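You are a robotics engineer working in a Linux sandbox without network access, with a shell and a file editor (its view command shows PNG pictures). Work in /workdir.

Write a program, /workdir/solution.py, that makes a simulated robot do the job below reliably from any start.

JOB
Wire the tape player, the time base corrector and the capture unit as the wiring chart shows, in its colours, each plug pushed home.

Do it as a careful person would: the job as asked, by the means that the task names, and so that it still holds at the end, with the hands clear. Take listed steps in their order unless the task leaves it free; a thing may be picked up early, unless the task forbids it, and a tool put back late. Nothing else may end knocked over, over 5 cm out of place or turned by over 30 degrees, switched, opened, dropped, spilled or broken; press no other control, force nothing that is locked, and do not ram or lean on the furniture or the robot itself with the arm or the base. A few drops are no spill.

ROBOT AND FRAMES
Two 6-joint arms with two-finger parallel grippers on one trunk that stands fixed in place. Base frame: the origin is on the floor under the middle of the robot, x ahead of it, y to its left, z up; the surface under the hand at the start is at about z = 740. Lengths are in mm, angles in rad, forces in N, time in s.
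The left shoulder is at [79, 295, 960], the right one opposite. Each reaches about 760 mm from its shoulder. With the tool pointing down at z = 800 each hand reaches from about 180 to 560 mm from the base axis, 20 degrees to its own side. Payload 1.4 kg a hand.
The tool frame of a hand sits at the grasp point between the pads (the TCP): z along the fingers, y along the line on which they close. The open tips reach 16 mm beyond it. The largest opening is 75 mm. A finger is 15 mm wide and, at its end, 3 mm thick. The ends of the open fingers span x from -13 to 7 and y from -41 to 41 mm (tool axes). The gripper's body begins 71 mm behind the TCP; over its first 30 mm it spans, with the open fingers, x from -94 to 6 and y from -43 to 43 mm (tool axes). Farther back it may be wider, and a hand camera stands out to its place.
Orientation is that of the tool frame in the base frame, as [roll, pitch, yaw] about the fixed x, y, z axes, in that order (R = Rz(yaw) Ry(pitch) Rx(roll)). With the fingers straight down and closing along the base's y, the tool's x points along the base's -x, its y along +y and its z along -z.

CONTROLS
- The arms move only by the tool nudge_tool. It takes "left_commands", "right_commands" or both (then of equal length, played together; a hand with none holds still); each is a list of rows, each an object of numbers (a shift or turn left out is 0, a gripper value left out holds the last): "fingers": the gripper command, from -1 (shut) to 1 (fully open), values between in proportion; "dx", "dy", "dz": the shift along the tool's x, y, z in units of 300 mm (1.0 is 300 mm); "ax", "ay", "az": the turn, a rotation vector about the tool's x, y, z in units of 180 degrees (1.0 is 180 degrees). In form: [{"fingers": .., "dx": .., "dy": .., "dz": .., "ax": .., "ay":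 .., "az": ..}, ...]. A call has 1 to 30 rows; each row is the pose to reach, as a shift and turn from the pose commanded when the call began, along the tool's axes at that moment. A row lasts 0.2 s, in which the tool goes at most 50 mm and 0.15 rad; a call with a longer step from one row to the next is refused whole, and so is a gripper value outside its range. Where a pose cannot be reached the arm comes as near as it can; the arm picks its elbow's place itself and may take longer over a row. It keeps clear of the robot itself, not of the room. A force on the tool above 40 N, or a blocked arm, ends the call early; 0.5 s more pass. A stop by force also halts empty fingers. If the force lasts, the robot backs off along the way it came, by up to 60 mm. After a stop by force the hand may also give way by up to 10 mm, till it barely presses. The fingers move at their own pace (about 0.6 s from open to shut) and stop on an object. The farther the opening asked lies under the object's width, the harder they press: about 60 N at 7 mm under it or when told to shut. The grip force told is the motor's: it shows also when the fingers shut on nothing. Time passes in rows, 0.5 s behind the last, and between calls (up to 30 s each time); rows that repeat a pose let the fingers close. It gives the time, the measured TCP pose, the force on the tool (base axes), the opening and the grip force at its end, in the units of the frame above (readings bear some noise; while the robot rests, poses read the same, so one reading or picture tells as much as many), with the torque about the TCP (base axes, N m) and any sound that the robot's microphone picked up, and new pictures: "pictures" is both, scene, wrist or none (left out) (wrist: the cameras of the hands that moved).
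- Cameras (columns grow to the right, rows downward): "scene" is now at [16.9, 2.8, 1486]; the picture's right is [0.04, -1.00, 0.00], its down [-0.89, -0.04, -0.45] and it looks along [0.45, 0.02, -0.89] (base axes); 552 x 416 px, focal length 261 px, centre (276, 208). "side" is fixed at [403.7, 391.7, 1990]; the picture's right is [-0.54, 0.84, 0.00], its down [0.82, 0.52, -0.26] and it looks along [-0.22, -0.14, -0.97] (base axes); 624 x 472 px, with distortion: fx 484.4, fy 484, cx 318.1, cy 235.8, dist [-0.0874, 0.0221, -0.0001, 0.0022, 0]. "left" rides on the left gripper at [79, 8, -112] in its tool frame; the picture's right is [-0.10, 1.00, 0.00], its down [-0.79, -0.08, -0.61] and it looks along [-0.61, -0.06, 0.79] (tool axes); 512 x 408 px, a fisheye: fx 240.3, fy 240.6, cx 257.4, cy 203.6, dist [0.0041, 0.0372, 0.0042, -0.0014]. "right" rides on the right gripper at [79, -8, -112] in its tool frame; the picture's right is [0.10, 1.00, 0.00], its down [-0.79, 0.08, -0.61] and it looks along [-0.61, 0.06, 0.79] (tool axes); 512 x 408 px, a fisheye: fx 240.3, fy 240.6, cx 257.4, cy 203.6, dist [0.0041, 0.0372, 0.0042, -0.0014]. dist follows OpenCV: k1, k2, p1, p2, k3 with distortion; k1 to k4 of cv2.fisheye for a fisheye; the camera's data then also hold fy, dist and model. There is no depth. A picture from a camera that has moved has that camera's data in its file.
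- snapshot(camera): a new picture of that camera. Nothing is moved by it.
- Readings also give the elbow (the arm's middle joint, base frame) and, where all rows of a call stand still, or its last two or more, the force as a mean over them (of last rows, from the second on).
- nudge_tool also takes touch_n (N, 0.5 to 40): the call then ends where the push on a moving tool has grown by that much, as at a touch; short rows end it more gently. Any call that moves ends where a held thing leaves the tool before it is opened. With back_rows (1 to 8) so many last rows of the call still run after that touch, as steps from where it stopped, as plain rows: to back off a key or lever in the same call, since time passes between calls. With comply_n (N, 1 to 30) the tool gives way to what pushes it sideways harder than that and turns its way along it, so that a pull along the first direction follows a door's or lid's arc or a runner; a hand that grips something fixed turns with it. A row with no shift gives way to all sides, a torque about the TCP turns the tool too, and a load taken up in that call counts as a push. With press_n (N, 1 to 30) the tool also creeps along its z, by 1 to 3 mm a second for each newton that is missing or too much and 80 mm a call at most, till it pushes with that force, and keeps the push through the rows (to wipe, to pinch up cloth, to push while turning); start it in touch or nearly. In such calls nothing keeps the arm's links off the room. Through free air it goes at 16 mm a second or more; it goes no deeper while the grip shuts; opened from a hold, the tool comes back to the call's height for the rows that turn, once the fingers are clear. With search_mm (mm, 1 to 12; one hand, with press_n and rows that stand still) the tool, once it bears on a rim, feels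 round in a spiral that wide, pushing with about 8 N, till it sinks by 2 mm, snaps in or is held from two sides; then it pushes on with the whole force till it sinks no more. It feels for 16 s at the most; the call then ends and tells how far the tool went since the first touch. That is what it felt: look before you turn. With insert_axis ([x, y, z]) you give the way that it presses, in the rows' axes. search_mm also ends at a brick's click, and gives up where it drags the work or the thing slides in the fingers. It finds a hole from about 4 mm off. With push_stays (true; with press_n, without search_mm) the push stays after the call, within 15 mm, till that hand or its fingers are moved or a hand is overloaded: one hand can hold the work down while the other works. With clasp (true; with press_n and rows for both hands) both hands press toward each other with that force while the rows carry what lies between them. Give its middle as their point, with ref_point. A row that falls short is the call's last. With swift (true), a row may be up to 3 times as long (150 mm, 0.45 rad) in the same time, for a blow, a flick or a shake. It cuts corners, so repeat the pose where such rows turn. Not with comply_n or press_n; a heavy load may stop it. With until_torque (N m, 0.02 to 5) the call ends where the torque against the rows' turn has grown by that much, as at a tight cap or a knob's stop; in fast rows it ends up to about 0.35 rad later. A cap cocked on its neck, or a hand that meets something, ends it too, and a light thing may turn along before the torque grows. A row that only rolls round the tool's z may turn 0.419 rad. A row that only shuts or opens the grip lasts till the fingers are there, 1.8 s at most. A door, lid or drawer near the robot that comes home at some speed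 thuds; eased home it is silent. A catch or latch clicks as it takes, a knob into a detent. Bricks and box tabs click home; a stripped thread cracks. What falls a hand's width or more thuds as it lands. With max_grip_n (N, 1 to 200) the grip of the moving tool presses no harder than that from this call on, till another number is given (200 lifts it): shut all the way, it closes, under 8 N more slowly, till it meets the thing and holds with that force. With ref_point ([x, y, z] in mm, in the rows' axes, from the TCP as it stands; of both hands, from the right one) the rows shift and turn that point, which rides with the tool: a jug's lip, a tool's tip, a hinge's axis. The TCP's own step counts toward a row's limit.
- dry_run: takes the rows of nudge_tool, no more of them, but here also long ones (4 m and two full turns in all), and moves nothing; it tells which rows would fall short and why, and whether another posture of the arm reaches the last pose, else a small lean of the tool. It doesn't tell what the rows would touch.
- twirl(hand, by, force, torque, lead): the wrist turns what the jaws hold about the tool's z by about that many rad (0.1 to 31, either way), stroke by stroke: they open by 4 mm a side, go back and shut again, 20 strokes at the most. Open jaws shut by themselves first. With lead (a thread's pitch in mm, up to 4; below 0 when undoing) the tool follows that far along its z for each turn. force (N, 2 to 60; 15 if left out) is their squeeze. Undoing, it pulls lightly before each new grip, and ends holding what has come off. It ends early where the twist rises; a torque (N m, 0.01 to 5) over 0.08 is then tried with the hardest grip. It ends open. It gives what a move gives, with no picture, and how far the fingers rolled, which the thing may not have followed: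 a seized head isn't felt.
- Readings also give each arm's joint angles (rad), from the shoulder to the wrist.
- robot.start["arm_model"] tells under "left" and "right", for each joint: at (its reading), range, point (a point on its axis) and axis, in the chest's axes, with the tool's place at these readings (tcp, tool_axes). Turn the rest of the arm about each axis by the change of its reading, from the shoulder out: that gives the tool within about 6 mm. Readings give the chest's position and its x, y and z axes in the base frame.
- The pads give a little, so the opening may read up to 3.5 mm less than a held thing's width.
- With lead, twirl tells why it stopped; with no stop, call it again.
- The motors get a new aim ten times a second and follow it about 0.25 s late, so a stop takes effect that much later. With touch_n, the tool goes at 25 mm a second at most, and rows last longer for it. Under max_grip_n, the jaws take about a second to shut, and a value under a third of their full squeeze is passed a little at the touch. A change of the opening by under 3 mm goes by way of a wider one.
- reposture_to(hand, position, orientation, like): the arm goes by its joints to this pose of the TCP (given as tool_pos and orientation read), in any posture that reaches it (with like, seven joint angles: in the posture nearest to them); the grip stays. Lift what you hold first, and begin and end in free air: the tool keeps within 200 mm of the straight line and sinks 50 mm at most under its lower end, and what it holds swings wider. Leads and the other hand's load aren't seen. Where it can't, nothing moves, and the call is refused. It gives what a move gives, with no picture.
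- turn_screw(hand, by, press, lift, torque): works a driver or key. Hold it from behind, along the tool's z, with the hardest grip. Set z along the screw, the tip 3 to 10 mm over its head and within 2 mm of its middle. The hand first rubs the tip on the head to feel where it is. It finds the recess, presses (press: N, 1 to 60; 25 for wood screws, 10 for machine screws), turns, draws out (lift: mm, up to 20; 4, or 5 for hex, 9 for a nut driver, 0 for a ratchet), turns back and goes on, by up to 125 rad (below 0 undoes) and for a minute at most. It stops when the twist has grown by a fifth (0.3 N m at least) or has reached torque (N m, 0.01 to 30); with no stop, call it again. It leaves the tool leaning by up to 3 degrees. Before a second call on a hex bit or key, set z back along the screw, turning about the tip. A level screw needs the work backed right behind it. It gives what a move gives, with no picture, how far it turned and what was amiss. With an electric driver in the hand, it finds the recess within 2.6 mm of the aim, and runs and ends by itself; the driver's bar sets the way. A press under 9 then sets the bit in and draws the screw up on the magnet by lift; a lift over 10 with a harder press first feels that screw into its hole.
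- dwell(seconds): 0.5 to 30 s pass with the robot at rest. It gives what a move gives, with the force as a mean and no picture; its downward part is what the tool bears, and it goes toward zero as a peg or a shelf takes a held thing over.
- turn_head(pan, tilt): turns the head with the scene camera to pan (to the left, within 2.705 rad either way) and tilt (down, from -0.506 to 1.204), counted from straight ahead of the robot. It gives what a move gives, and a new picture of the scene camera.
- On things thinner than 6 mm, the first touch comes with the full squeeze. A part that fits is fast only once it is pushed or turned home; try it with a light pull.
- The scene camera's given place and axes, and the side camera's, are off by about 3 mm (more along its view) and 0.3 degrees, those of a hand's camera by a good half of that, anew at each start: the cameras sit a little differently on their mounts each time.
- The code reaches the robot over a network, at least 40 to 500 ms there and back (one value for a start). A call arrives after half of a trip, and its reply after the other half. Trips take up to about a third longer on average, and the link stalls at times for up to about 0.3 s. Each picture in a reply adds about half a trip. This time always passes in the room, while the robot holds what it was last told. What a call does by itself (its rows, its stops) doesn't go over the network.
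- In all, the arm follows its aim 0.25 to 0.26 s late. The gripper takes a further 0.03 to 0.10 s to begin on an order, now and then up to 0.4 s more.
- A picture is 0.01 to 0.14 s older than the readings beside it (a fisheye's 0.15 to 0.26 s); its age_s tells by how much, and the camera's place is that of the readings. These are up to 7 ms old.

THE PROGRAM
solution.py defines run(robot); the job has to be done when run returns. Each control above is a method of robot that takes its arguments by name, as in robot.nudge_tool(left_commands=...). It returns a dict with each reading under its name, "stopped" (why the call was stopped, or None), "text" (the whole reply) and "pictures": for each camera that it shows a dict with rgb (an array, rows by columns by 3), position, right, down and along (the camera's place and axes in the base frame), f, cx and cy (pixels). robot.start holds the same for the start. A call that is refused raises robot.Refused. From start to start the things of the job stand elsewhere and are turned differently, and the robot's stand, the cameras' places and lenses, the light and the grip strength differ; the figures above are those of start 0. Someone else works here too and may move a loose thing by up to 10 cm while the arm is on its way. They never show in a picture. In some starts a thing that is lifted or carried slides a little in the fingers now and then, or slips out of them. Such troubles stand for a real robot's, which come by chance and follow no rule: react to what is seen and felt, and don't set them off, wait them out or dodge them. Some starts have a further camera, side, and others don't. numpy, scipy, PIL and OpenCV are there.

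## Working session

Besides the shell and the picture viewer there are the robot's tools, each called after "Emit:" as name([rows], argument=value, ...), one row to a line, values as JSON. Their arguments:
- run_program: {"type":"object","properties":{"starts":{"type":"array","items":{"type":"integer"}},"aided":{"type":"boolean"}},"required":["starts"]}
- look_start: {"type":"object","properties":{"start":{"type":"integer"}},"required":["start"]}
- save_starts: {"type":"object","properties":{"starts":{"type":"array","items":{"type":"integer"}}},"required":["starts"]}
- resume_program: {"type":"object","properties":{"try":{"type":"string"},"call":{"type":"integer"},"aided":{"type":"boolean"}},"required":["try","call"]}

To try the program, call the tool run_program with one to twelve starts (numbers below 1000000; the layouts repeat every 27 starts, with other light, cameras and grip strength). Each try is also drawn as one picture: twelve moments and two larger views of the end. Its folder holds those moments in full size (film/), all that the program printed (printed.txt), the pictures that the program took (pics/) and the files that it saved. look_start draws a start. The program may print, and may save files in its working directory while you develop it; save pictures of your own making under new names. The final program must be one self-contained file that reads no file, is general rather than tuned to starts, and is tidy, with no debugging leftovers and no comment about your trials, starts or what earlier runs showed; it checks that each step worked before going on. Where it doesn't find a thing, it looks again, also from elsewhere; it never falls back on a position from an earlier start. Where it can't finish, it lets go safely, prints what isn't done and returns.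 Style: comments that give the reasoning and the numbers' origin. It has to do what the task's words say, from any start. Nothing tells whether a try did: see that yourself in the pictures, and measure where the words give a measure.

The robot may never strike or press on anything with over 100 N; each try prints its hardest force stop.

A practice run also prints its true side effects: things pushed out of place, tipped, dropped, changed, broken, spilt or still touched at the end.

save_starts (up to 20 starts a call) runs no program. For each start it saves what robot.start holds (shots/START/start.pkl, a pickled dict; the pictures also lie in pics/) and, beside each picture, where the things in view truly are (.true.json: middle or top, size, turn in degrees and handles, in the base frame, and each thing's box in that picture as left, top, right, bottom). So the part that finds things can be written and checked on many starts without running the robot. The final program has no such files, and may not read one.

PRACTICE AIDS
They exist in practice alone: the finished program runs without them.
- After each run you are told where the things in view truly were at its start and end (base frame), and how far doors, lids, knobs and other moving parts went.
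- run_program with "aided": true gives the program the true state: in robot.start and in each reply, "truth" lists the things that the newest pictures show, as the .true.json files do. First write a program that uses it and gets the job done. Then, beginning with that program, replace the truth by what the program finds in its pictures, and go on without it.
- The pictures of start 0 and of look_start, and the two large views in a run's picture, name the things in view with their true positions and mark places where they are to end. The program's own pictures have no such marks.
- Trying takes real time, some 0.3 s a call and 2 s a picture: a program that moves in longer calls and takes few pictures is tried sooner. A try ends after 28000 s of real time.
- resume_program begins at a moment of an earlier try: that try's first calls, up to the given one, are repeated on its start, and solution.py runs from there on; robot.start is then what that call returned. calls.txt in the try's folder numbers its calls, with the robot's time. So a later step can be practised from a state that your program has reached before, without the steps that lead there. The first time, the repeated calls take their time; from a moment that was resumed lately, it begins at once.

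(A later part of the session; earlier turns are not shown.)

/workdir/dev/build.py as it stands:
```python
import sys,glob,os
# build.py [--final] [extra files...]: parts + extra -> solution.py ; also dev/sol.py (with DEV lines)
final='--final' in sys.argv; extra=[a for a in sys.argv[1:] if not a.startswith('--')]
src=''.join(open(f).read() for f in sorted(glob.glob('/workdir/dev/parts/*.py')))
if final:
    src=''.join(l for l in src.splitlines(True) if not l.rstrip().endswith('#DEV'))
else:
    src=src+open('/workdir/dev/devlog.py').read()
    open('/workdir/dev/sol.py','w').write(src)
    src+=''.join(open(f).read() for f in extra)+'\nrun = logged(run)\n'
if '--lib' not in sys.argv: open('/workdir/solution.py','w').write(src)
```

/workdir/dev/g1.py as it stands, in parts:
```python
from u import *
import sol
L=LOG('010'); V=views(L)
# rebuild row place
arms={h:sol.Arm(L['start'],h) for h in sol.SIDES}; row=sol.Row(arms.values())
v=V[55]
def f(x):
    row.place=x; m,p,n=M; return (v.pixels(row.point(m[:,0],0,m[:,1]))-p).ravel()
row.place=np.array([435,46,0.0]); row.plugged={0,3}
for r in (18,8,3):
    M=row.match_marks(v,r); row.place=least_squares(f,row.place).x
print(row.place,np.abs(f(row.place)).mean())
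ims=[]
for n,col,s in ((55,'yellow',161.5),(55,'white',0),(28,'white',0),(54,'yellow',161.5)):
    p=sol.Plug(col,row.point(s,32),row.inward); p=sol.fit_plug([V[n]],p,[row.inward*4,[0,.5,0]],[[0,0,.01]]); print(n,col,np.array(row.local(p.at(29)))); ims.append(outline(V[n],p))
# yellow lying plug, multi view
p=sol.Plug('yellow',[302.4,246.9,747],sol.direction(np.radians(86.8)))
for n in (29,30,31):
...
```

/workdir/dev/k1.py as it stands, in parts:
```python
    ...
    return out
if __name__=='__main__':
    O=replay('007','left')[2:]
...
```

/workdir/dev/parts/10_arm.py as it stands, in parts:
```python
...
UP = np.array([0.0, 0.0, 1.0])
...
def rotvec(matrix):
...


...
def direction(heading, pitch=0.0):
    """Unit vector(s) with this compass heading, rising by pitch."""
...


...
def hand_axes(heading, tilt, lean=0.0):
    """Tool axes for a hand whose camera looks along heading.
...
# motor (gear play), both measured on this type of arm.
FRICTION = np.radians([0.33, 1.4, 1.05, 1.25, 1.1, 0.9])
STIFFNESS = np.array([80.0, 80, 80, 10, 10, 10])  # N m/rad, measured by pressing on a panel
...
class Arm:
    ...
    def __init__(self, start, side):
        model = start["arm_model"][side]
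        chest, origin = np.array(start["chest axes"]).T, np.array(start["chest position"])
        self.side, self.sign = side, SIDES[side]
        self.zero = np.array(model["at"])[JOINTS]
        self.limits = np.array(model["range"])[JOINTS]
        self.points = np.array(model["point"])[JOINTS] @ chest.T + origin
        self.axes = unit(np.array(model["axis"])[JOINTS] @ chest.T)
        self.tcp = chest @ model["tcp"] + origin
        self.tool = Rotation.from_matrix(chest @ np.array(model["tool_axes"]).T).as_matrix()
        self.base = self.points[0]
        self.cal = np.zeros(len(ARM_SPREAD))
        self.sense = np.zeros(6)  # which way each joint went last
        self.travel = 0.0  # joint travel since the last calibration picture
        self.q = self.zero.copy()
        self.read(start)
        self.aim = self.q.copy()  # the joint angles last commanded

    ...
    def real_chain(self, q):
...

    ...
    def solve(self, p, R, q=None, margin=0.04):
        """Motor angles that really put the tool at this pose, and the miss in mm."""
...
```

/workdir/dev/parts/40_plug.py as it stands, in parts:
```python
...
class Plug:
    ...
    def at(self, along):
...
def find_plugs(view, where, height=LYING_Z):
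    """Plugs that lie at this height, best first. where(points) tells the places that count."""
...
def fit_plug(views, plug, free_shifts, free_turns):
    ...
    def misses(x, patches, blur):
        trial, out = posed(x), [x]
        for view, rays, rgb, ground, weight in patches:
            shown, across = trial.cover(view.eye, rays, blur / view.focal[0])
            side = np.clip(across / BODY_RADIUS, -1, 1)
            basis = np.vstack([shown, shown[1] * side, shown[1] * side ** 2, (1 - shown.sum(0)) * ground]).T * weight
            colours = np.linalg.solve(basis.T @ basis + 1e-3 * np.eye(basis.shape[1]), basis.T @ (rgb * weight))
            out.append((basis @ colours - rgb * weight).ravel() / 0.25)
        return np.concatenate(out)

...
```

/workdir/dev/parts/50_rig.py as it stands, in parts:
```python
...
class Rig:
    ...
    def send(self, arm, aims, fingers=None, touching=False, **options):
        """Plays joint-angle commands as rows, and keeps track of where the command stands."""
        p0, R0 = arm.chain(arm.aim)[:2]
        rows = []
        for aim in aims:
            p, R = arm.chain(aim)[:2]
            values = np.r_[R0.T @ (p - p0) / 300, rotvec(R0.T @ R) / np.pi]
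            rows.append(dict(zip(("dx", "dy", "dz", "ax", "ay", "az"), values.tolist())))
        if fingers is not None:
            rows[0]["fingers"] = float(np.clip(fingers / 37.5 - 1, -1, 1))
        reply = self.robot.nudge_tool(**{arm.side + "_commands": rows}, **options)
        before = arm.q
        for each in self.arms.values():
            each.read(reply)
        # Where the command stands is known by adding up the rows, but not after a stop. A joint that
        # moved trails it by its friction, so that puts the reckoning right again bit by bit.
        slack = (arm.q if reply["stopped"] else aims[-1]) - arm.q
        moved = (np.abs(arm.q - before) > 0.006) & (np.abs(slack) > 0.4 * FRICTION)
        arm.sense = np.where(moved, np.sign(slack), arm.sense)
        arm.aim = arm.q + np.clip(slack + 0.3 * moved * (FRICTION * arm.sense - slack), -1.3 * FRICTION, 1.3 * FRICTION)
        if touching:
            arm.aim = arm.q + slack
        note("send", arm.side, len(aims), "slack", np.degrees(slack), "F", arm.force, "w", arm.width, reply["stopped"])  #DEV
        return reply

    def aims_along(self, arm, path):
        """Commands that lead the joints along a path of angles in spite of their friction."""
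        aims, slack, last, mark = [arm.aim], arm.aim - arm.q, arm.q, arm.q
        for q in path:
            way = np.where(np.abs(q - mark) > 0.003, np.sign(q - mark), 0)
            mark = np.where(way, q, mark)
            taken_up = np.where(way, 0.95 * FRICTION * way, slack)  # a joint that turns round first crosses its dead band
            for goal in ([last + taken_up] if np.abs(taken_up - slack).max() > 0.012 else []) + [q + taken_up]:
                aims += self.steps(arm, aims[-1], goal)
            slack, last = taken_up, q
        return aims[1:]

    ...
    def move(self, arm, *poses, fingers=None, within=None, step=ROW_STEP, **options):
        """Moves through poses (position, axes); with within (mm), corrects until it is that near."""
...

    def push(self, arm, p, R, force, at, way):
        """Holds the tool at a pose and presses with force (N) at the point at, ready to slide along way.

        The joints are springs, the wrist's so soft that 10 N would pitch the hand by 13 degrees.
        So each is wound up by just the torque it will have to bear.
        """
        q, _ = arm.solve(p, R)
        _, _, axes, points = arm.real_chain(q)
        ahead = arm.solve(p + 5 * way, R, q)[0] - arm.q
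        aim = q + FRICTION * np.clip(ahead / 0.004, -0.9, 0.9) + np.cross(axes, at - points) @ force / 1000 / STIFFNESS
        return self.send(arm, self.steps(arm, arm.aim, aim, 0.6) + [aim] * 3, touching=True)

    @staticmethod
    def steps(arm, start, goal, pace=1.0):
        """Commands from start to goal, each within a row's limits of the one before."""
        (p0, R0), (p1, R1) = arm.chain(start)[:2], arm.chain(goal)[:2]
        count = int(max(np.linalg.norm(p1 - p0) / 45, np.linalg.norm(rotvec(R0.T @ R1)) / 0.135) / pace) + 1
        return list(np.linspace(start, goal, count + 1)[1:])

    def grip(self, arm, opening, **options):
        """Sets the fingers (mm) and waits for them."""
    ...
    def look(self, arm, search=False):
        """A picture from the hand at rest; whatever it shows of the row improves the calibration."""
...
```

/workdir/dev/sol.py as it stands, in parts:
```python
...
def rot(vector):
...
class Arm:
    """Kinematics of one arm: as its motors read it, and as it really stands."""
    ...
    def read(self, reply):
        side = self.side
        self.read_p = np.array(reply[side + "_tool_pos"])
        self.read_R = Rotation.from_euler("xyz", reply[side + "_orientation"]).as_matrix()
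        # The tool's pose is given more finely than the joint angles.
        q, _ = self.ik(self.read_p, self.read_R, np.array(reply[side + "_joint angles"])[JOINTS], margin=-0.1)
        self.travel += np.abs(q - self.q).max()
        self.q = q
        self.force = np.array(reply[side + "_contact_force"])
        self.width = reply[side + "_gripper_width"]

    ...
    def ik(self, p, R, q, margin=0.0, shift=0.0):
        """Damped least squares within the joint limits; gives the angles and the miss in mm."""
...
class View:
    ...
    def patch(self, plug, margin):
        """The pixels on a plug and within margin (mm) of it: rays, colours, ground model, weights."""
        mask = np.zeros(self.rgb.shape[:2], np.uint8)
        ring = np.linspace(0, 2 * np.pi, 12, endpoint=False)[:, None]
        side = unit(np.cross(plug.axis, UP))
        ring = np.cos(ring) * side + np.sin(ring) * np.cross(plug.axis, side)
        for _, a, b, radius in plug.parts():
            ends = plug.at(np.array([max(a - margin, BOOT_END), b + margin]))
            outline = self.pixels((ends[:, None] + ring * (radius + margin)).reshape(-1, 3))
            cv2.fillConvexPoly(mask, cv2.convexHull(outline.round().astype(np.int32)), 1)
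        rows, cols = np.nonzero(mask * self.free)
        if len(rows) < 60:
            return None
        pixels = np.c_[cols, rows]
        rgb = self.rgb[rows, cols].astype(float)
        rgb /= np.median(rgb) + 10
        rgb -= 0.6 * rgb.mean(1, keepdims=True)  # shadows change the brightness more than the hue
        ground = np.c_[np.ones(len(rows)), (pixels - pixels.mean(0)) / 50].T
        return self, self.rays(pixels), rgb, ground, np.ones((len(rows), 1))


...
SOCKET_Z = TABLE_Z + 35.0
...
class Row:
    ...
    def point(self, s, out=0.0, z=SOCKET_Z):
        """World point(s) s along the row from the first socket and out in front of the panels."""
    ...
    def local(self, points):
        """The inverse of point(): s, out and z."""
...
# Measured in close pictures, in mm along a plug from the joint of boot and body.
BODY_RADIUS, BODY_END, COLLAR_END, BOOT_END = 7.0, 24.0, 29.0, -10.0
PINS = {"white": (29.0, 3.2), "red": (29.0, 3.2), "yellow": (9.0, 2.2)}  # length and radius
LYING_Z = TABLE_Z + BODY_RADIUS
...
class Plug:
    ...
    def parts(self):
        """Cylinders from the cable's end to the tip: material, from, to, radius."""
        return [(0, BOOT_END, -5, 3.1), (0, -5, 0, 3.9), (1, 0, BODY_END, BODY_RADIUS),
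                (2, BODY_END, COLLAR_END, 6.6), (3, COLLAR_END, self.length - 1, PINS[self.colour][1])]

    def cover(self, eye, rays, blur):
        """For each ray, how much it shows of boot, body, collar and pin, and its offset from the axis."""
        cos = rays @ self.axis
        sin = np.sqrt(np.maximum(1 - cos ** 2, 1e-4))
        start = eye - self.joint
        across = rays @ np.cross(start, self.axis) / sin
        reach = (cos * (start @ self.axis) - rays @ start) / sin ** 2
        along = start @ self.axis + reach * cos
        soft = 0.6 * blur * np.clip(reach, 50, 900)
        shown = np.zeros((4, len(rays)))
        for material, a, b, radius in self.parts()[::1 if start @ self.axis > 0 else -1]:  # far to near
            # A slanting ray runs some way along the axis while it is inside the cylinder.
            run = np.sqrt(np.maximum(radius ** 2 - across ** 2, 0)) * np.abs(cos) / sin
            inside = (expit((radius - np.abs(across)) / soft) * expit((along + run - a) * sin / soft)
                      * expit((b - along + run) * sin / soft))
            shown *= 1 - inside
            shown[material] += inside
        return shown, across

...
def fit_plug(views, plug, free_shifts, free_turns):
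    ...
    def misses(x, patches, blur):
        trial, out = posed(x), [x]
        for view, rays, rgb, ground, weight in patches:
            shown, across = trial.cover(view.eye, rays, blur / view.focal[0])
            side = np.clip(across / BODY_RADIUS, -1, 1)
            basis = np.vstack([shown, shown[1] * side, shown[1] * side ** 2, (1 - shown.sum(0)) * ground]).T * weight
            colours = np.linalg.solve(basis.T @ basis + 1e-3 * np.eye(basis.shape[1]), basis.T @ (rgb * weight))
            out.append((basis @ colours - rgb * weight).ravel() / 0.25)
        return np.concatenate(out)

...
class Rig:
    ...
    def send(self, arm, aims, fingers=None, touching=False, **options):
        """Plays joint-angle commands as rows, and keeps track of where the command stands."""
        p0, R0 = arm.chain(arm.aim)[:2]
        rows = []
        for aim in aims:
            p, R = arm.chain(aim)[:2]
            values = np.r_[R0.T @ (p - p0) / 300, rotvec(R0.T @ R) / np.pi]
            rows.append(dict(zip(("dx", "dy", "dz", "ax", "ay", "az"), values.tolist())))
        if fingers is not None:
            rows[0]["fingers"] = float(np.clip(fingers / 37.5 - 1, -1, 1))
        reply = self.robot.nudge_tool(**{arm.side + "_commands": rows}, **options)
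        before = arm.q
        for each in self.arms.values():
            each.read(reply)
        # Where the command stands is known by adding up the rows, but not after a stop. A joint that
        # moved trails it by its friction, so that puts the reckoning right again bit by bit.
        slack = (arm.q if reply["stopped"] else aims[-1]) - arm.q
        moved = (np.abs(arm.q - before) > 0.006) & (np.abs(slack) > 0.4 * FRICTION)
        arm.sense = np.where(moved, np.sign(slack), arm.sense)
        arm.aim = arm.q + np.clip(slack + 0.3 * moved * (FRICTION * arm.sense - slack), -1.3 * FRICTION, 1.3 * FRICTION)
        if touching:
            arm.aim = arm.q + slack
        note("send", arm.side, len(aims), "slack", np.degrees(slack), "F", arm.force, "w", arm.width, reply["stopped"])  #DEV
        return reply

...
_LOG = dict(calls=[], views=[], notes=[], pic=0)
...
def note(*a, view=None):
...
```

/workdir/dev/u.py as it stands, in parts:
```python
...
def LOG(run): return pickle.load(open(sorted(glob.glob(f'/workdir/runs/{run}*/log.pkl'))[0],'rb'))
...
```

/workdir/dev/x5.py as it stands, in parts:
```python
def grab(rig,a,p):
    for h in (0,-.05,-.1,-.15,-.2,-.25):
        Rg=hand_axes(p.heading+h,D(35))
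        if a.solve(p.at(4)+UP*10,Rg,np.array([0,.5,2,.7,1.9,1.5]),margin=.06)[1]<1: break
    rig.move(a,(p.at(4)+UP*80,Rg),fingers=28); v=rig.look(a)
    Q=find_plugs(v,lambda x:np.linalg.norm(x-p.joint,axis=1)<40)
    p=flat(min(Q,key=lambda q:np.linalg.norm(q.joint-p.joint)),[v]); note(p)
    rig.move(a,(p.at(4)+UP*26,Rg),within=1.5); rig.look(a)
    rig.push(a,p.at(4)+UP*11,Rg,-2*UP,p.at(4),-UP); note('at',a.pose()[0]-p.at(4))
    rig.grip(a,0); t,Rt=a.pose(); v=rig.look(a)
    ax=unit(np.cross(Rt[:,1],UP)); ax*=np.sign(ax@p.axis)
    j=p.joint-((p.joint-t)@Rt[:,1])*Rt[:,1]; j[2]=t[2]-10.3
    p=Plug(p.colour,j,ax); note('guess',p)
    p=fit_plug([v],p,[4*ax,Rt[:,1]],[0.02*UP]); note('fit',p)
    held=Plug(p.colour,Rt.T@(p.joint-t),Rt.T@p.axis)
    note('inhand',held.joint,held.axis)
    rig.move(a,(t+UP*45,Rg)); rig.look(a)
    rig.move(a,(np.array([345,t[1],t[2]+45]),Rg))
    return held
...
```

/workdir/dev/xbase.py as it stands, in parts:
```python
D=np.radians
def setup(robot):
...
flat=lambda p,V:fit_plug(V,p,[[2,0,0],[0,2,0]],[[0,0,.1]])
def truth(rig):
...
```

View /workdir/dev/v/a.png

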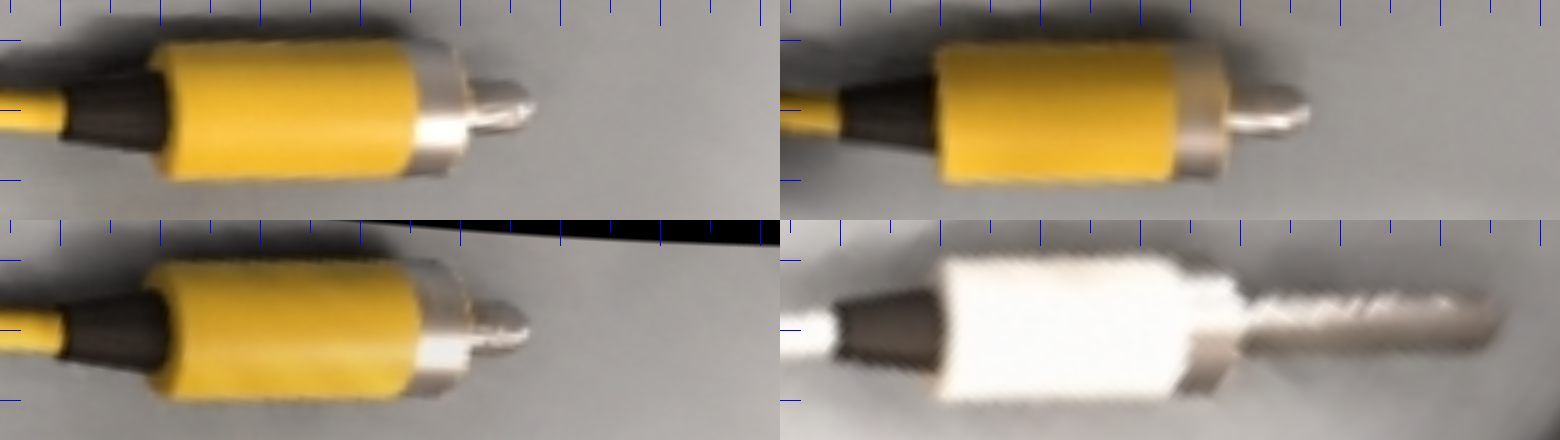

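```bash
cd /workdir/dev; python3 - <<'E'
s=open('parts/40_plug.py').read()
s=s.replace("7.0, 24.0, 29.0, -10.0","7.0, 23.0, 28.0, -10.3").replace('''{"white": (29.0, 3.2), "red": (29.0, 3.2), "yellow": (9.0, 2.2)}''','''{"white": (29.0, 3.1), "red": (29.0, 3.1), "yellow": (9.5, 2.8)}''')
a=s.index('        """Cylinders from the cable'); b=s.index("    def cover")
s=s[:a]+'''        """Cylinders from the cable to the tip: material, from, to, radius. The body's back is a disc of its own."""
        pin = PINS[self.colour][1]
        return [(0, BOOT_END - 6, BOOT_END, 2.0), (1, BOOT_END, -5, 3.15), (1, -5, 0, 3.85), (2, 0, 0, BODY_RADIUS),
                (3, 0, BODY_END, BODY_RADIUS), (4, BODY_END, COLLAR_END, 6.6),
                (5, COLLAR_END, self.length - 2.5, pin), (5, self.length - 2.5, self.length - 0.7, 0.7 * pin)]

'''+s[b:]
s=s.replace("shown = np.zeros((4, len(rays)))","shown = np.zeros((6, len(rays)))").replace("how much it shows of boot, body, collar and pin","how much it shows of each material")
s=s.replace("shown[1] * side, shown[1] * side ** 2","shown[3] * side, shown[3] * side ** 2, shown[4] * side")
open('parts/40_plug.py','w').write(s)
s=open('parts/20_view.py').read()
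s=s.replace("in plug.parts():","in plug.parts()[1:]:").replace("max(a - margin, BOOT_END)","max(a - margin, BOOT_END - 1)")
open('parts/20_view.py','w').write(s)
E
python3 build.py --lib; sed -i 's/p.at(29)/p.at(28)/' g1.py; python3 g1.py
cat > k2.py <<'E'
from u import *
import sol,sys
def replay(L,side):
    a=sol.Arm(L['start'],side); p,R=a.read_p.copy(),a.read_R.copy(); out=[]
    for i,(n,k,r) in enumerate(L['calls']):
        if n!='nudge_tool' or side+'_commands' not in k: continue
        w=k[side+'_commands'][-1]; p=p+R@np.array([w['dx'],w['dy'],w['dz']])*300; R=R@sol.rot(np.array([w['ax'],w['ay'],w['az']])*np.pi)
        q0=a.q; a.read(r)
        if 'out of reach' in r['text'] or 'press_n' in k: break
        if r['stopped']: p,R=a.read_p.copy(),a.read_R.copy(); continue
        aim=a.ik(p,R,a.q)[0]
        if np.linalg.norm(r[side+'_contact_force'])<3.5: out.append((aim-a.q,a.q-q0,a.q,a.read_p))
    return out
if __name__=='__main__':
  O=sum([replay(LOG(r),'left') for r in sys.argv[1:]],[])
  S,Dq,Q,P=[np.array([o[k] for o in O]) for k in range(4)]; S=np.degrees(S); Dq=np.degrees(Dq)
  for j in range(6):
    s=f'J{j+1} '
    for lo,hi in ((.2,.8),(.8,3),(3,200)):
        for sg in (1,-1):
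            m=(Dq[:,j]*sg>lo)&(Dq[:,j]*sg<hi)&(S[:,j]*sg>-.1)&(abs(S[:,j])<2.3); s+=f'| {np.median(S[m,j]):5.2f}±{np.std(S[m,j]):.2f} n{m.sum():3d} '
    print(s)
E
python3 k2.py 010
```

```text
[437.62  45.73   0.02] 0.228706757342002
55 yellow [161.96   0.39 775.  ]
55 white [  1.35   6.89 775.  ]
28 white [ -0.28   7.63 775.  ]
54 yellow [161.98   8.97 775.  ]
29 <yellow [302.4 246.6 747. ] h87.7 p0.0 s0.00>
30 <yellow [302.3 245.2 747. ] h87.0 p0.0 s0.00>
31 <yellow [303.2 241.9 747. ] h87.3 p0.0 s0.00>
<yellow [303.4 247.5 744.1] h87.4 p0.0 s0.00>
<yellow [295.7 232.5 749.9] h85.9 p0.0 s0.00> [295.98 254.02 754.32]
J1 |  0.35±0.19 n 23 | -0.31±0.17 n 25 |  0.39±0.22 n  8 | -0.06±0.17 n  5 |  0.39±0.08 n  5 | -0.20±0.25 n  5 
J2 |  1.09±0.22 n 28 | -1.42±0.25 n 11 |  1.14±0.38 n 19 | -1.30±0.35 n 17 |  1.11±0.30 n  9 | -1.11±0.33 n 10 
J3 |  0.64±0.40 n 12 | -1.10±0.33 n 18 |  0.61±0.35 n 25 | -1.10±0.31 n 42 |  0.53±0.17 n 10 | -1.04±0.18 n  6 
J4 |  1.12±0.65 n 22 | -0.88±0.46 n 15 |  1.10±0.54 n  8 | -0.40±0.67 n  9 |  1.55±0.48 n  9 | -0.99±0.41 n  9 
J5 |  0.80±0.26 n 17 | -1.07±0.34 n 23 |  0.60±0.27 n  8 | -1.16±0.22 n  5 |  0.91±0.29 n  4 | -1.06±0.25 n  4 
J6 |  0.74±0.51 n 15 | -0.29±0.36 n 16 |  1.55±0.54 n  9 | -0.60±0.66 n  2 |  0.97±0.26 n  6 | -0.64±0.35 n  8 
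```

View /workdir/dev/v/a.png

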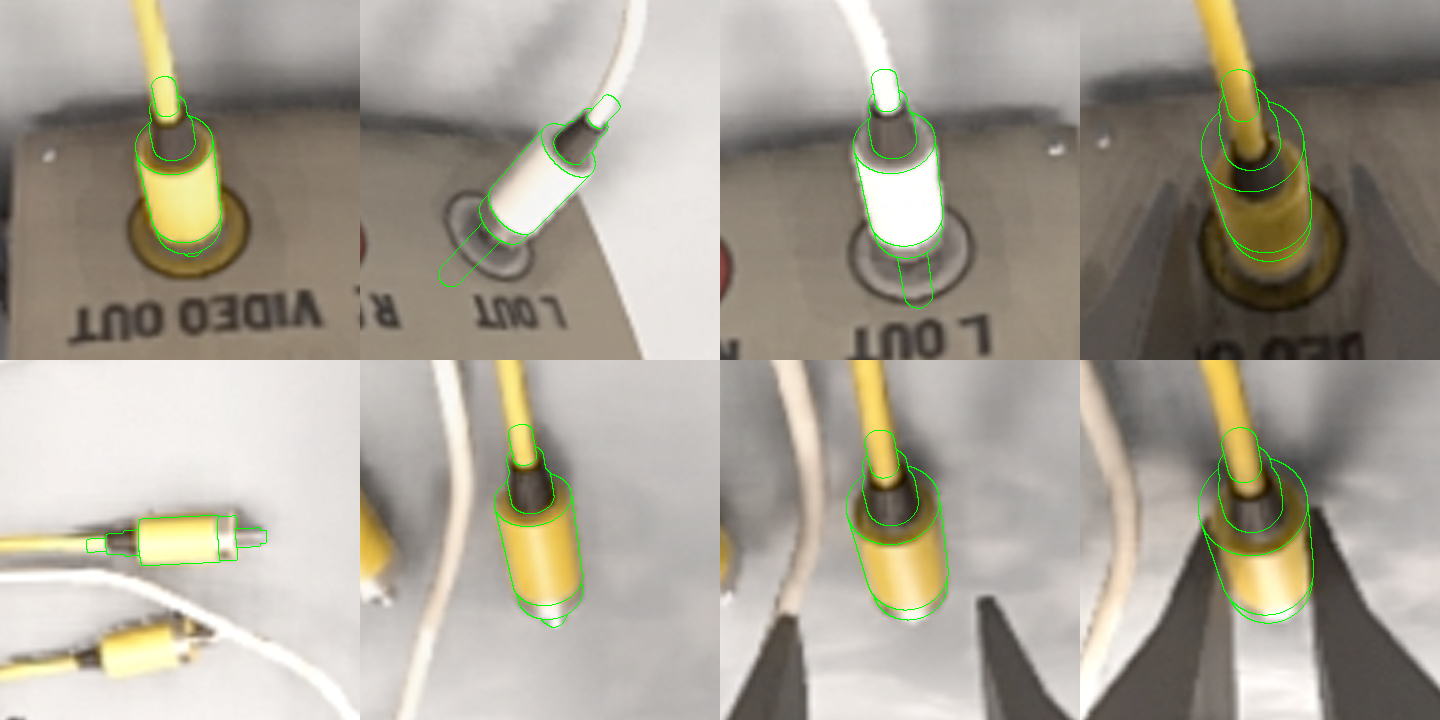

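```bash
cd /workdir/dev
python3 - <<'E'
s=open('parts/10_arm.py').read()
s=s.replace("np.radians([0.33, 1.4, 1.05, 1.25, 1.1, 0.9])","np.radians([0.32, 1.25, 0.88, 1.1, 0.95, 0.72])")
s=s.replace("        self.sense = np.zeros(6)","        self.lag = FRICTION.copy()\n        self.sense = np.zeros(6)")
open('parts/10_arm.py','w').write(s)
s=open('parts/40_plug.py').read()
a=s.index("            basis = np.vstack"); b=s.index("            out.append")
s=s[:a]+'''            plastic = shown[0] + 0.72 * shown[2] + shown[3]  # the back is in shade
            shading = [shown[0], shown[2], shown[3] * side, shown[3] * side ** 2, shown[4] * side]
            basis = np.vstack([plastic, shown[[1, 4, 5]], (1 - shown.sum(0)) * ground, shading]).T * weight
            ridge = np.diag([1e-3] * (basis.shape[1] - 5) + [0.1 * len(rays)] * 2 + [0.01 * len(rays)] * 3)
            colours = np.linalg.solve(basis.T @ basis + ridge, basis.T @ (rgb * weight))
            out.append((np.sqrt(ridge) @ colours).ravel() / 0.25)
'''+s[b:]
open('parts/40_plug.py','w').write(s)
s=open('parts/50_rig.py').read()
a=s.index("        # Where the command stands"); b=s.index('        note("send"')
s=s[:a]+'''        went = arm.q - before
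        arm.sense = np.where(np.abs(went) > 0.003, np.sign(went), arm.sense)
        arm.aim = arm.q if reply["stopped"] else aims[-1]
        slack = arm.aim - arm.q
        if not touching and not reply["stopped"]:
            # In free air a joint that moved trails its command by its friction. What it trails more or less
            # corrects both that figure and the reckoned command, which goes astray over long ways.
            moved = (np.abs(went) > 0.005) & (np.abs(slack) > 0.3 * arm.lag)
            arm.sense = np.where(moved, np.sign(slack), arm.sense)
            surprise = moved * (slack - arm.lag * arm.sense)
            far = np.abs(went).max() > 0.1
            if not far:
                arm.lag = np.clip(arm.lag + 0.1 * surprise * arm.sense, 0.7 * FRICTION, 1.4 * FRICTION)
            arm.aim = arm.q + np.clip(slack - (0.7 if far else 0.4) * surprise, -1.4 * arm.lag, 1.4 * arm.lag)
'''+s[b:]
s=s.replace("0.95 * FRICTION * way","arm.lag * way")
a=s.index("    def push("); b=s.index("    @staticmethod")
s=s[:a]+'''    def push(self, arm, p, R, forces, at, way):
        """Holds the tool at a pose, ready to slide along way, and presses at the point at with each force (N) in turn.

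        The joints are springs, the wrist's so soft that 10 N would pitch the hand by 13 degrees.
        So each is wound up by just the torque it will have to bear.
        """
        q, _ = arm.solve(p, R)
        _, _, axes, points = arm.real_chain(q)
        ahead = arm.solve(p + 5 * way, R, q)[0] - arm.q
        rest, aims = q + arm.lag * np.clip(ahead / 0.004, -1, 1), [arm.aim]
        for force in forces:
            aims += self.steps(arm, aims[-1], rest + np.cross(axes, at - points) @ force / 1000 / STIFFNESS)
        return self.send(arm, aims[1:] + aims[-1:] * 2, touching=True)

'''+s[b:]
open('parts/50_rig.py','w').write(s)
s=open('x5.py').read()
s=s[:s.index("def put")].replace("rig.push(a,p.at(4)+UP*11,Rg,-2*UP,p.at(4),-UP)","rig.move(a,(p.at(4)+UP*7,Rg),touching=True)").replace("10.3","11").replace("[4*ax,Rt[:,1]],[0.02*UP]","[4*ax,Rt[:,1],UP*.5],[0.02*UP,0.03*Rt[:,1]]").replace("rig.move(a,(p.at(4)+UP*80,Rg),fingers=28)","rig.move(a,(p.at(4)+UP*90,hand_axes(p.heading+h,D(12))),fingers=28)")
open('xgrab.py','w').write(s)
E
cat > x6.py <<'E'
def put(rig,a,held,s,offs):
    row=rig.row; I=row.inward; Y=direction(row.heading-np.pi/2)
    def pose(gap,ds=0,dz=0):
        R=hand_axes(row.heading,D(35)); R=rot(np.cross(R@held.axis,row.inward))@R
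        return row.point(s+ds,gap,SOCKET_Z+dz)-R@held.at(held.length),R
    def tip(): t,R=a.pose(); return np.r_[np.array(row.local(t+R@held.at(held.length)))-[s,0,SOCKET_Z],np.degrees(rotvec(R@pose(0)[1].T))]
    def push(gap,o,F,tag):
        r=rig.push(a,*pose(gap,*o),F,row.point(s),I); note('  ',tag,tip(),a.force)
    rig.move(a,pose(35,0,10)); rig.look(a)
    for o in offs:
        rig.move(a,pose(16,*o)); rig.look(a)
        rig.move(a,pose(6,*o),within=1.2); note('TRY',o,tip())
        rig.move(a,pose(-5,*o),touching=True); note('   in',tip(),a.force)
        push(tip()[1]-2,o,[2*I,4*I],'4')
        for A in (2,4):
            ph=np.arange(17)*np.pi/4
            push(tip()[1]-2,o,[5*I+A*min(1,(k+1)/4)*(np.cos(f)*Y*.7+np.sin(f)*UP) for k,f in enumerate(ph)]+[5*I],'wig%d'%A)
        if o==offs[-1]: break
        for F in (0,0,-1,-2,-3,-4,-6):
            rig.push(a,*pose(tip()[1]+6,*o),[F*I],row.point(s),-I)
            if tip()[1]>3: break
    for F in (8,8,12,16,20,24,28,32):
        o=tip()[[0,2]]
        push(tip()[1]-4,o,[F*I]*4+[4*I],'F%d'%F); truth(rig)
        if 'snap' in _LOG['calls'][-2][2]['text']: break
    rig.push(a,*a.pose(),[0*UP],a.pose()[0],0*UP); note('relaxed',tip()); rig.look(a)
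    rig.grip(a,26); rig.look(a); truth(rig)
    t,R=a.pose(); rig.move(a,(t+UP*50-row.inward*20,R)); rig.look(a); truth(rig)
def run(robot):
    rig=setup(robot); row=rig.row; a=rig.arms['left']
    where=lambda p:(p[:,0]>170)&(row.local(p)[1]>15)&(abs(p[:,1])<500)
    for col,s in (('white',0),('yellow',161.5)):
        rig.move(a,(row.point(30,150,900),hand_axes(row.heading,D(0))),fingers=75); v=rig.look(a)
        P=find_plugs(v,where)
        p=flat(max([q for q in P if q.colour==col and q.score>0.75],key=lambda q:q.joint[1]),[v])
        put(rig,a,grab(rig,a,p),s,[(0,3),(0,-3),(3,0),(-3,0),(0,5),(-5,0),(0,0)])
E
python3 build.py xbase.py xgrab.py x6.py; python3 g1.py
```

```text
[437.62  45.73   0.02] 0.228706757342002
55 yellow [161.77  -0.91 775.  ]
55 white [  1.06   6.56 775.  ]
28 white [ -0.27   6.84 775.  ]
54 yellow [161.84   0.47 775.  ]
29 <yellow [302.2 246.7 747. ] h87.6 p0.0 s0.00>
30 <yellow [302.3 245.7 747. ] h86.9 p0.0 s0.00>
31 <yellow [303.1 242.6 747. ] h87.6 p0.0 s0.00>
<yellow [303.5 248.7 743.7] h87.5 p0.0 s0.00>
<yellow [294.8 233.4 749.5] h90.5 p0.0 s0.00> [295.98 254.02 754.32]
```

Emit:
run_program(starts=[0], aided=true)

```text
start 0: the program ran to its end; ended at 492 s after 234 calls; force stops 0; side effects: none; picture: runs/011_start0/film.png
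truly, at the start (base frame, mm): white lead middle [275.0, 184.0, 744.0]; white plug middle [213.0, 368.0, 747.0], turned 13.0 degrees; white plug middle [255.0, 374.0, 747.0], turned 14.0 degrees; red lead middle [344.0, 38.0, 743.0]; red plug middle [286.0, -145.0, 747.0], turned -12.0 degrees; red plug middle [327.0, -155.0, 747.0], turned 162.0 degrees; yellow lead middle [315.0, 137.0, 743.0]; yellow plug middle [303.0, 267.0, 747.0], turned -2.0 degrees; yellow plug middle [340.0, 249.0, 747.0], turned -166.0 degrees; yellow lead middle [296.0, -243.0, 743.0]; yellow plug middle [312.0, -365.0, 747.0], turned 28.0 degrees; yellow plug middle [352.0, -353.0, 747.0], turned -171.0 degrees
truly, at the end (base frame, mm): white lead middle [285.0, 145.0, 746.0]; white plug middle [214.0, 369.0, 747.0], turned 138.0 degrees; white plug middle [426.0, 269.0, 747.0], turned -154.0 degrees; red lead middle [343.0, 38.0, 743.0]; red plug middle [286.0, -145.0, 747.0], turned -12.0 degrees; red plug middle [327.0, -155.0, 747.0], turned 149.0 degrees; yellow lead middle [321.0, 125.0, 746.0]; yellow plug middle [409.0, 168.0, 748.0], turned -153.0 degrees; yellow plug middle [339.0, 250.0, 747.0], turned -177.0 degrees; yellow lead middle [296.0, -243.0, 743.0]; yellow plug middle [312.0, -365.0, 747.0], turned 28.0 degrees; yellow plug middle [352.0, -353.0, 747.0], turned -171.0 degrees; yellow t-shirt middle [822.0, 187.0, 772.0], its own corners (two of the hem, then the upper outer ends) [[846.0, 214.0, 741.0], [836.0, 155.0, 741.0], [851.0, 95.0, 741.0], [777.0, 233.0, 741.0]], the middle of its top edge [810.0, 170.0, 798.0], 20% lying open
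```

```bash
cd /workdir/dev; grep -v -e ' send ' -e '  off' -e ' look ' ../runs/011_start0/notes.txt | cut -c1-130
```

```text
[12 33s] <white [257.4 346.7 747. ] h102.0 p0.0 s0.89>
[17 43s] at [-4.96  1.24 13.53]
[19 45s] guess <white [258.3 346.9 749.2] h101.4 p0.0 s0.00>
[19 45s] fit <white [258.4 343.7 751.5] h105.6 p-0.4 s0.00>
[19 45s] inhand [12.75  0.43  1.38] [-0.8   0.07  0.6 ]
[28 63s] TRY (0, 3) [ 0.08  5.06  3.5  -0.03 -0.19 -0.2 ]
[29 65s]    in [ 2.46  3.66 -3.27 -0.01  1.96 -0.16] [-2.9  0.5  1.8]
[30 67s]    4 [ 2.    2.13  0.71  0.11  1.07 -0.23] [-1.2 -0.5 -3.1]
[31 72s]    wig2 [ 1.57  1.66  0.77 -0.64  0.76 -0.14] [-7.7 -2.   0. ]
[32 77s]    wig4 [ 0.32  1.77  0.32 -0.46  0.92  0.01] [-7.8 -0.3  0.2]
[41 91s] TRY (0, -3) [ 1.69  6.05 -3.32 -0.03 -0.07 -0.11]
[42 93s]    in [  2.06   4.7  -10.15  -0.24   1.61  -0.25] [-4.1 -0.6  0.3]
[43 95s]    4 [ 0.6   2.89 -7.65 -0.14  1.34 -0.17] [-2.4 -1.6 -2.1]
[44 100s]    wig2 [ 0.83  2.77 -7.82 -0.23  1.3  -0.18] [-5.2 -1.3 -2.7]
[45 105s]    wig4 [-1.98  2.75 -7.38  0.09  1.21  0.38] [-4.2 -0.8 -2.5]
[51 115s] TRY (3, 0) [ 2.64  5.91 -0.53 -0.14  0.08  0.04]
[52 116s]    in [ 2.89  4.07 -7.2  -0.13  2.04  0.03] [-4.   1.2  1. ]
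[53 118s]    4 [ 3.02  2.78 -1.95 -0.1   0.71 -0.07] [-1.8  1.1 -2.1]
[54 123s]    wig2 [ 2.52  2.16 -2.21  0.11  0.54  0.06] [-8.1  1.   1.5]
[55 128s]    wig4 [ 1.93  2.09 -2.23  0.09  0.58  0.05] [-8.2  0.2  0. ]
[60 136s] TRY (-3, 0) [-3.27  4.93  0.25  0.11 -0.23 -0.04]
[61 138s]    in [-5.05 -2.89 -0.87  0.08  0.31  0.38] [-2.7  0.2  0.6]
[62 139s]    4 [-5.32 -4.09  0.26  0.31 -0.01  0.27] [-3.6  0.6 -2. ]
[63 144s]    wig2 [-5.26 -6.29 -0.13  0.24  0.01  0.43] [-6.2  1.  -0.4]
[64 149s]    wig4 [-5.24 -7.56 -0.08  0.31  0.17  0.34] [-9.2  0.3  1.8]
[70 158s] TRY (0, 5) [ 0.31  4.79  5.63 -0.26 -0.4  -0.21]
[71 160s]    in [ 1.14  3.61 -0.83 -0.04  1.49 -0.09] [-3.5  0.6  1.7]
[72 162s]    4 [ 1.58  1.92  1.68  0.13  1.16 -0.27] [-2.7  0.7 -4.6]
[73 167s]    wig2 [ 0.48  2.16  1.46 -0.28  1.1  -0.18] [-6.7 -1.5 -1.2]
[74 172s]    wig4 [ 0.6   1.94  1.06 -0.1   1.15 -0.08] [-6.8  0.   1.7]
[83 187s] TRY (-5, 0) [-4.87  6.65  0.08 -0.    0.03 -0.2 ]
[84 188s]    in [-5.1  -4.22 -0.51 -0.18 -0.   -0.09] [-2.8  0.5 -0.3]
[85 190s]    4 [-5.16 -6.09  0.54  0.25  0.07 -0.07] [-3.   0.5 -1.8]
[86 195s]    wig2 [-6.5  -7.35  0.55  0.1   0.03  0.39] [-6.1 -0.3 -0.4]
[87 200s]    wig4 [-5.45 -7.77  0.52  0.17  0.25  0.13] [-7.8  1.3  1.4]
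[98 217s] TRY (0, 0) [ 0.6   5.73  0.62  0.23  0.05 -0.35]
[99 219s]    in [ 0.39  3.46 -4.59 -0.04  1.93 -0.29] [-4.4  0.8  1.8]
[100 221s]    4 [ 0.89  2.95 -3.65 -0.09  0.96 -0.15] [-0.9  1.4 -0.3]
[101 226s]    wig2 [ 0.67  1.92 -3.06  0.01  0.73 -0.2 ] [-9.1 -0.2  0.1]
[102 231s]    wig4 [ 1.79  1.69 -3.33 -0.09  0.69 -0.42] [-8.1 -0.2  1.2]
[103 233s]    F8 [ 0.28  1.95 -4.76  0.03  0.91 -0.09] [-9.9  0.4  4.1]
[104 233s] truth [('w', [401.0, 316.0, 771.0], -94.0, 90)]
[105 236s]    F8 [ 0.07  2.01 -7.89  0.12  1.06 -0.04] [-8.5  0.2  3.3]
[106 236s] truth [('w', [401.0, 316.0, 768.0], -94.0, 90)]
[107 239s]    F12 [  0.86   2.11 -10.86   0.     1.19  -0.14] [-7.3  0.6  3.8]
[108 239s] truth [('w', [401.0, 315.0, 765.0], -94.0, 90)]
[109 243s]    F16 [  1.04   1.72 -11.89   0.01   1.25  -0.14] [-6.5  1.2  3.6]
[110 243s] truth [('w', [401.0, 315.0, 764.0], -94.0, 90)]
[111 247s]    F20 [  0.92   1.74 -16.22   0.04   1.48  -0.14] [-8.5  0.4  3.5]
[112 247s] truth [('w', [401.0, 315.0, 760.0], -94.0, 90)]
[113 250s]    TEXT stopped in row 7 (left hand): the arm was blocked; the commanded pose is now the measured one
[113 250s]    F24 [  1.93   1.95 -15.81  -0.04   1.32  -0.25] [-0.8 -0.8 -0.5]
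[114 250s] truth [('w', [401.0, 315.0, 760.0], -93.0, 90)]
[115 253s]    TEXT stopped in row 9 (left hand): the arm was blocked; the commanded pose is now the measured one
[115 253s]    F28 [  1.43   3.17 -15.23   0.02   1.07  -0.2 ] [-2.   0.5 -0.5]
[116 253s] truth [('w', [401.0, 315.0, 761.0], -91.0, 91)]
[117 256s]    TEXT stopped in row 9 (left hand): the arm was blocked; the commanded pose is now the measured one
[117 256s]    F32 [ 1.71  2.69 -9.51  0.11 -0.04 -0.3 ] [-0.2  0.2 -0.1]
[118 256s] truth [('w', [400.0, 315.0, 764.0], -89.0, 91)]
[119 258s] relaxed [  1.56   3.7  -11.92   0.09   0.44  -0.19]
[123 260s] truth []
[126 264s] truth []
[130 277s] <yellow [304.4 245.  747. ] h87.2 p0.0 s0.83>
[136 288s] at [-2.99  2.16  8.  ]
[138 290s] guess <yellow [305.7 244.6 743.5] h73.5 p-0.0 s0.00>
[138 290s] fit <yellow [303.1 237.9 744.2] h78.4 p5.1 s0.00>
[138 290s] inhand [15.87  0.64  1.38] [-0.86  0.09  0.5 ]
[148 310s] TRY (0, 3) [ 0.35  7.03  2.37 -0.11  0.3  -0.21]
[149 311s]    in [-2.88  6.26 -3.67  0.99  2.09 -0.07] [-4.   1.1  0.6]
[150 313s]    4 [-2.57  5.18 -3.19  0.67  0.79 -0.08] [-1.6 -1.2 -2.1]
[151 318s]    wig2 [-4.23  3.84 -2.16  0.77  0.69  0.1 ] [-4.5  0.1 -3.9]
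[152 323s]    wig4 [-1.4   4.49 -2.49  0.19  0.94 -0.3 ] [-5.6  1.4 -2.7]
[158 332s] TRY (0, -3) [ 0.2   7.01 -3.53  0.28  0.09  0.04]
[159 334s]    in [-1.66  7.06 -7.2   0.65  1.99  0.04] [-7.4 -0.2  3.5]
[160 336s]    4 [-0.99  5.4  -5.8   0.03  0.41 -0.02] [-1.6 -1.8 -1.1]
[161 341s]    wig2 [-1.58  4.92 -5.63  0.14  0.75 -0.04] [-7.9 -0.4 -0.2]
[162 346s]    wig4 [-1.86  4.74 -6.02  0.36  0.84  0.03] [-9.3  2.   0.8]
[167 354s] TRY (3, 0) [ 2.67  6.79 -0.92 -0.05  0.43  0.21]
[168 355s]    in [ 0.91  6.46 -5.    0.34  2.49 -0.1 ] [-6.1  0.   2.9]
[169 357s]    4 [-0.13  4.3  -3.46 -0.07  0.88  0.16] [-1.1 -1.3 -2.8]
[170 362s]    wig2 [ 0.37  4.25 -3.25  0.6   0.54 -0.1 ] [-6.7  1.9  0.6]
[171 367s]    wig4 [ 2.49  4.48 -3.2   0.37  0.59 -0.33] [-7.5  1.4  0.5]
[176 375s] TRY (-3, 0) [-2.86  6.5  -0.65  0.02  0.17 -0.02]
[177 377s]    in [-4.51  6.08 -4.89 -0.    2.27 -0.27] [-5.  -0.5  0.4]
[178 378s]    4 [-5.36  4.47 -3.71  0.17  0.88  0.03] [-0.7 -1.1 -3.1]
[179 383s]    wig2 [-6.2   3.41 -3.57  0.3   0.72  0.14] [-7.3  0.6  0.9]
[180 388s]    wig4 [-5.75  3.31 -3.49  0.28  0.78  0.03] [-6.7  0.6  1. ]
[185 396s] TRY (0, 5) [-0.09  6.82  5.08 -0.02 -0.1  -0.06]
[186 398s]    in [-4.81  3.93  3.07  0.94  1.44  0.08] [-4.7  1.1  3.2]
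[187 399s]    4 [-5.49  1.67  4.45  0.84  1.14  0.42] [-4.1  2.9  1.2]
[188 404s]    wig2 [-4.74  1.31  4.5   0.96  0.8   0.21] [-6.9  2.9  2. ]
[189 409s]    wig4 [-4.4   0.88  4.41  0.96  0.8   0.12] [-7.7  1.3  2.8]
[198 424s] TRY (-5, 0) [-4.21  4.29  1.46 -0.07 -0.3  -0.01]
[199 426s]    in [-4.91  3.1   1.93  0.29  1.41 -0.44] [-6.7  0.2  6.9]
[200 428s]    4 [-5.25  2.01  2.89  0.25  1.21 -0.34] [-7.6 -0.9  8.8]
[201 432s]    wig2 [-5.52  1.49  3.22  0.25  1.04 -0.35] [-8.2 -0.1  6.9]
[202 437s]    wig4 [-5.38  1.17  3.34  0.25  0.98 -0.23] [-8.8  1.   5.8]
[206 444s] TRY (0, 0) [ 0.24  6.29 -0.13  0.34  0.09  0.12]
[207 446s]    in [-2.32  6.41 -5.57  0.52  2.36 -0.42] [-4.6  0.3  1.9]
[208 447s]    4 [-2.66  4.65 -1.79  0.04  0.41  0.01] [-1.   0.2 -1.4]
[209 452s]    wig2 [-3.51  4.44 -1.16  0.49  0.59  0.09] [-6.   1.2 -0.2]
[210 457s]    wig4 [-1.44  3.96 -2.7   0.32  0.64 -0.29] [-7.3  1.8  1.2]
[211 459s]    F8 [-1.72  4.3  -3.84  0.28  0.82 -0.31] [-7.5  1.4  2.8]
[212 459s] truth [('y', [412.0, 155.0, 771.0], 130.0, 84)]
[213 462s]    F8 [-2.04  4.16 -4.16  0.2   0.95 -0.34] [-9.2  1.5  3.3]
[214 462s] truth [('y', [412.0, 155.0, 771.0], 130.0, 84)]
[215 465s]    F12 [-2.08  4.35 -5.36  0.26  1.   -0.31] [-8.   1.1  2.1]
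[216 465s] truth [('y', [412.0, 155.0, 769.0], 131.0, 84)]
[217 469s]    F16 [-2.17  4.29 -5.68  0.27  1.11 -0.31] [-11.8   1.3   6.3]
[218 469s] truth [('y', [412.0, 156.0, 769.0], 131.0, 84)]
[219 473s]    F20 [-1.11  4.36 -6.08  0.21  1.21 -0.4 ] [-14.3   1.8  10.5]
[220 473s] truth [('y', [412.0, 156.0, 769.0], 130.0, 84)]
[221 476s]    TEXT stopped in row 8 (left hand): the arm was blocked (hand on something outside); the commanded pose is now the me
[221 476s]    F24 [-0.85  5.61 -6.03  0.16  1.42 -0.42] [-0.9 -1.1  0.1]
[222 476s] truth [('y', [412.0, 156.0, 769.0], 130.0, 84)]
[223 479s]    TEXT stopped in row 9 (left hand): the arm was blocked (hand on something outside); the commanded pose is now the me
[223 479s]    F28 [-1.4   4.89 -5.39  0.13  1.1  -0.37] [-0.5 -1.3  0.1]
[224 479s] truth [('y', [412.0, 157.0, 769.0], 130.0, 84)]
[225 482s]    TEXT stopped in row 9 (left hand): the arm was blocked; the commanded pose is now the measured one
[225 482s]    F32 [-2.7   4.02 -2.19 -0.06  0.26 -0.43] [-2.6 -2.1  0.4]
[226 482s] truth [('y', [412.0, 158.0, 772.0], 126.0, 85)]
[227 484s] relaxed [-2.71  5.65 -3.16 -0.    0.56 -0.53]
[231 487s] truth []
[234 490s] truth []
```

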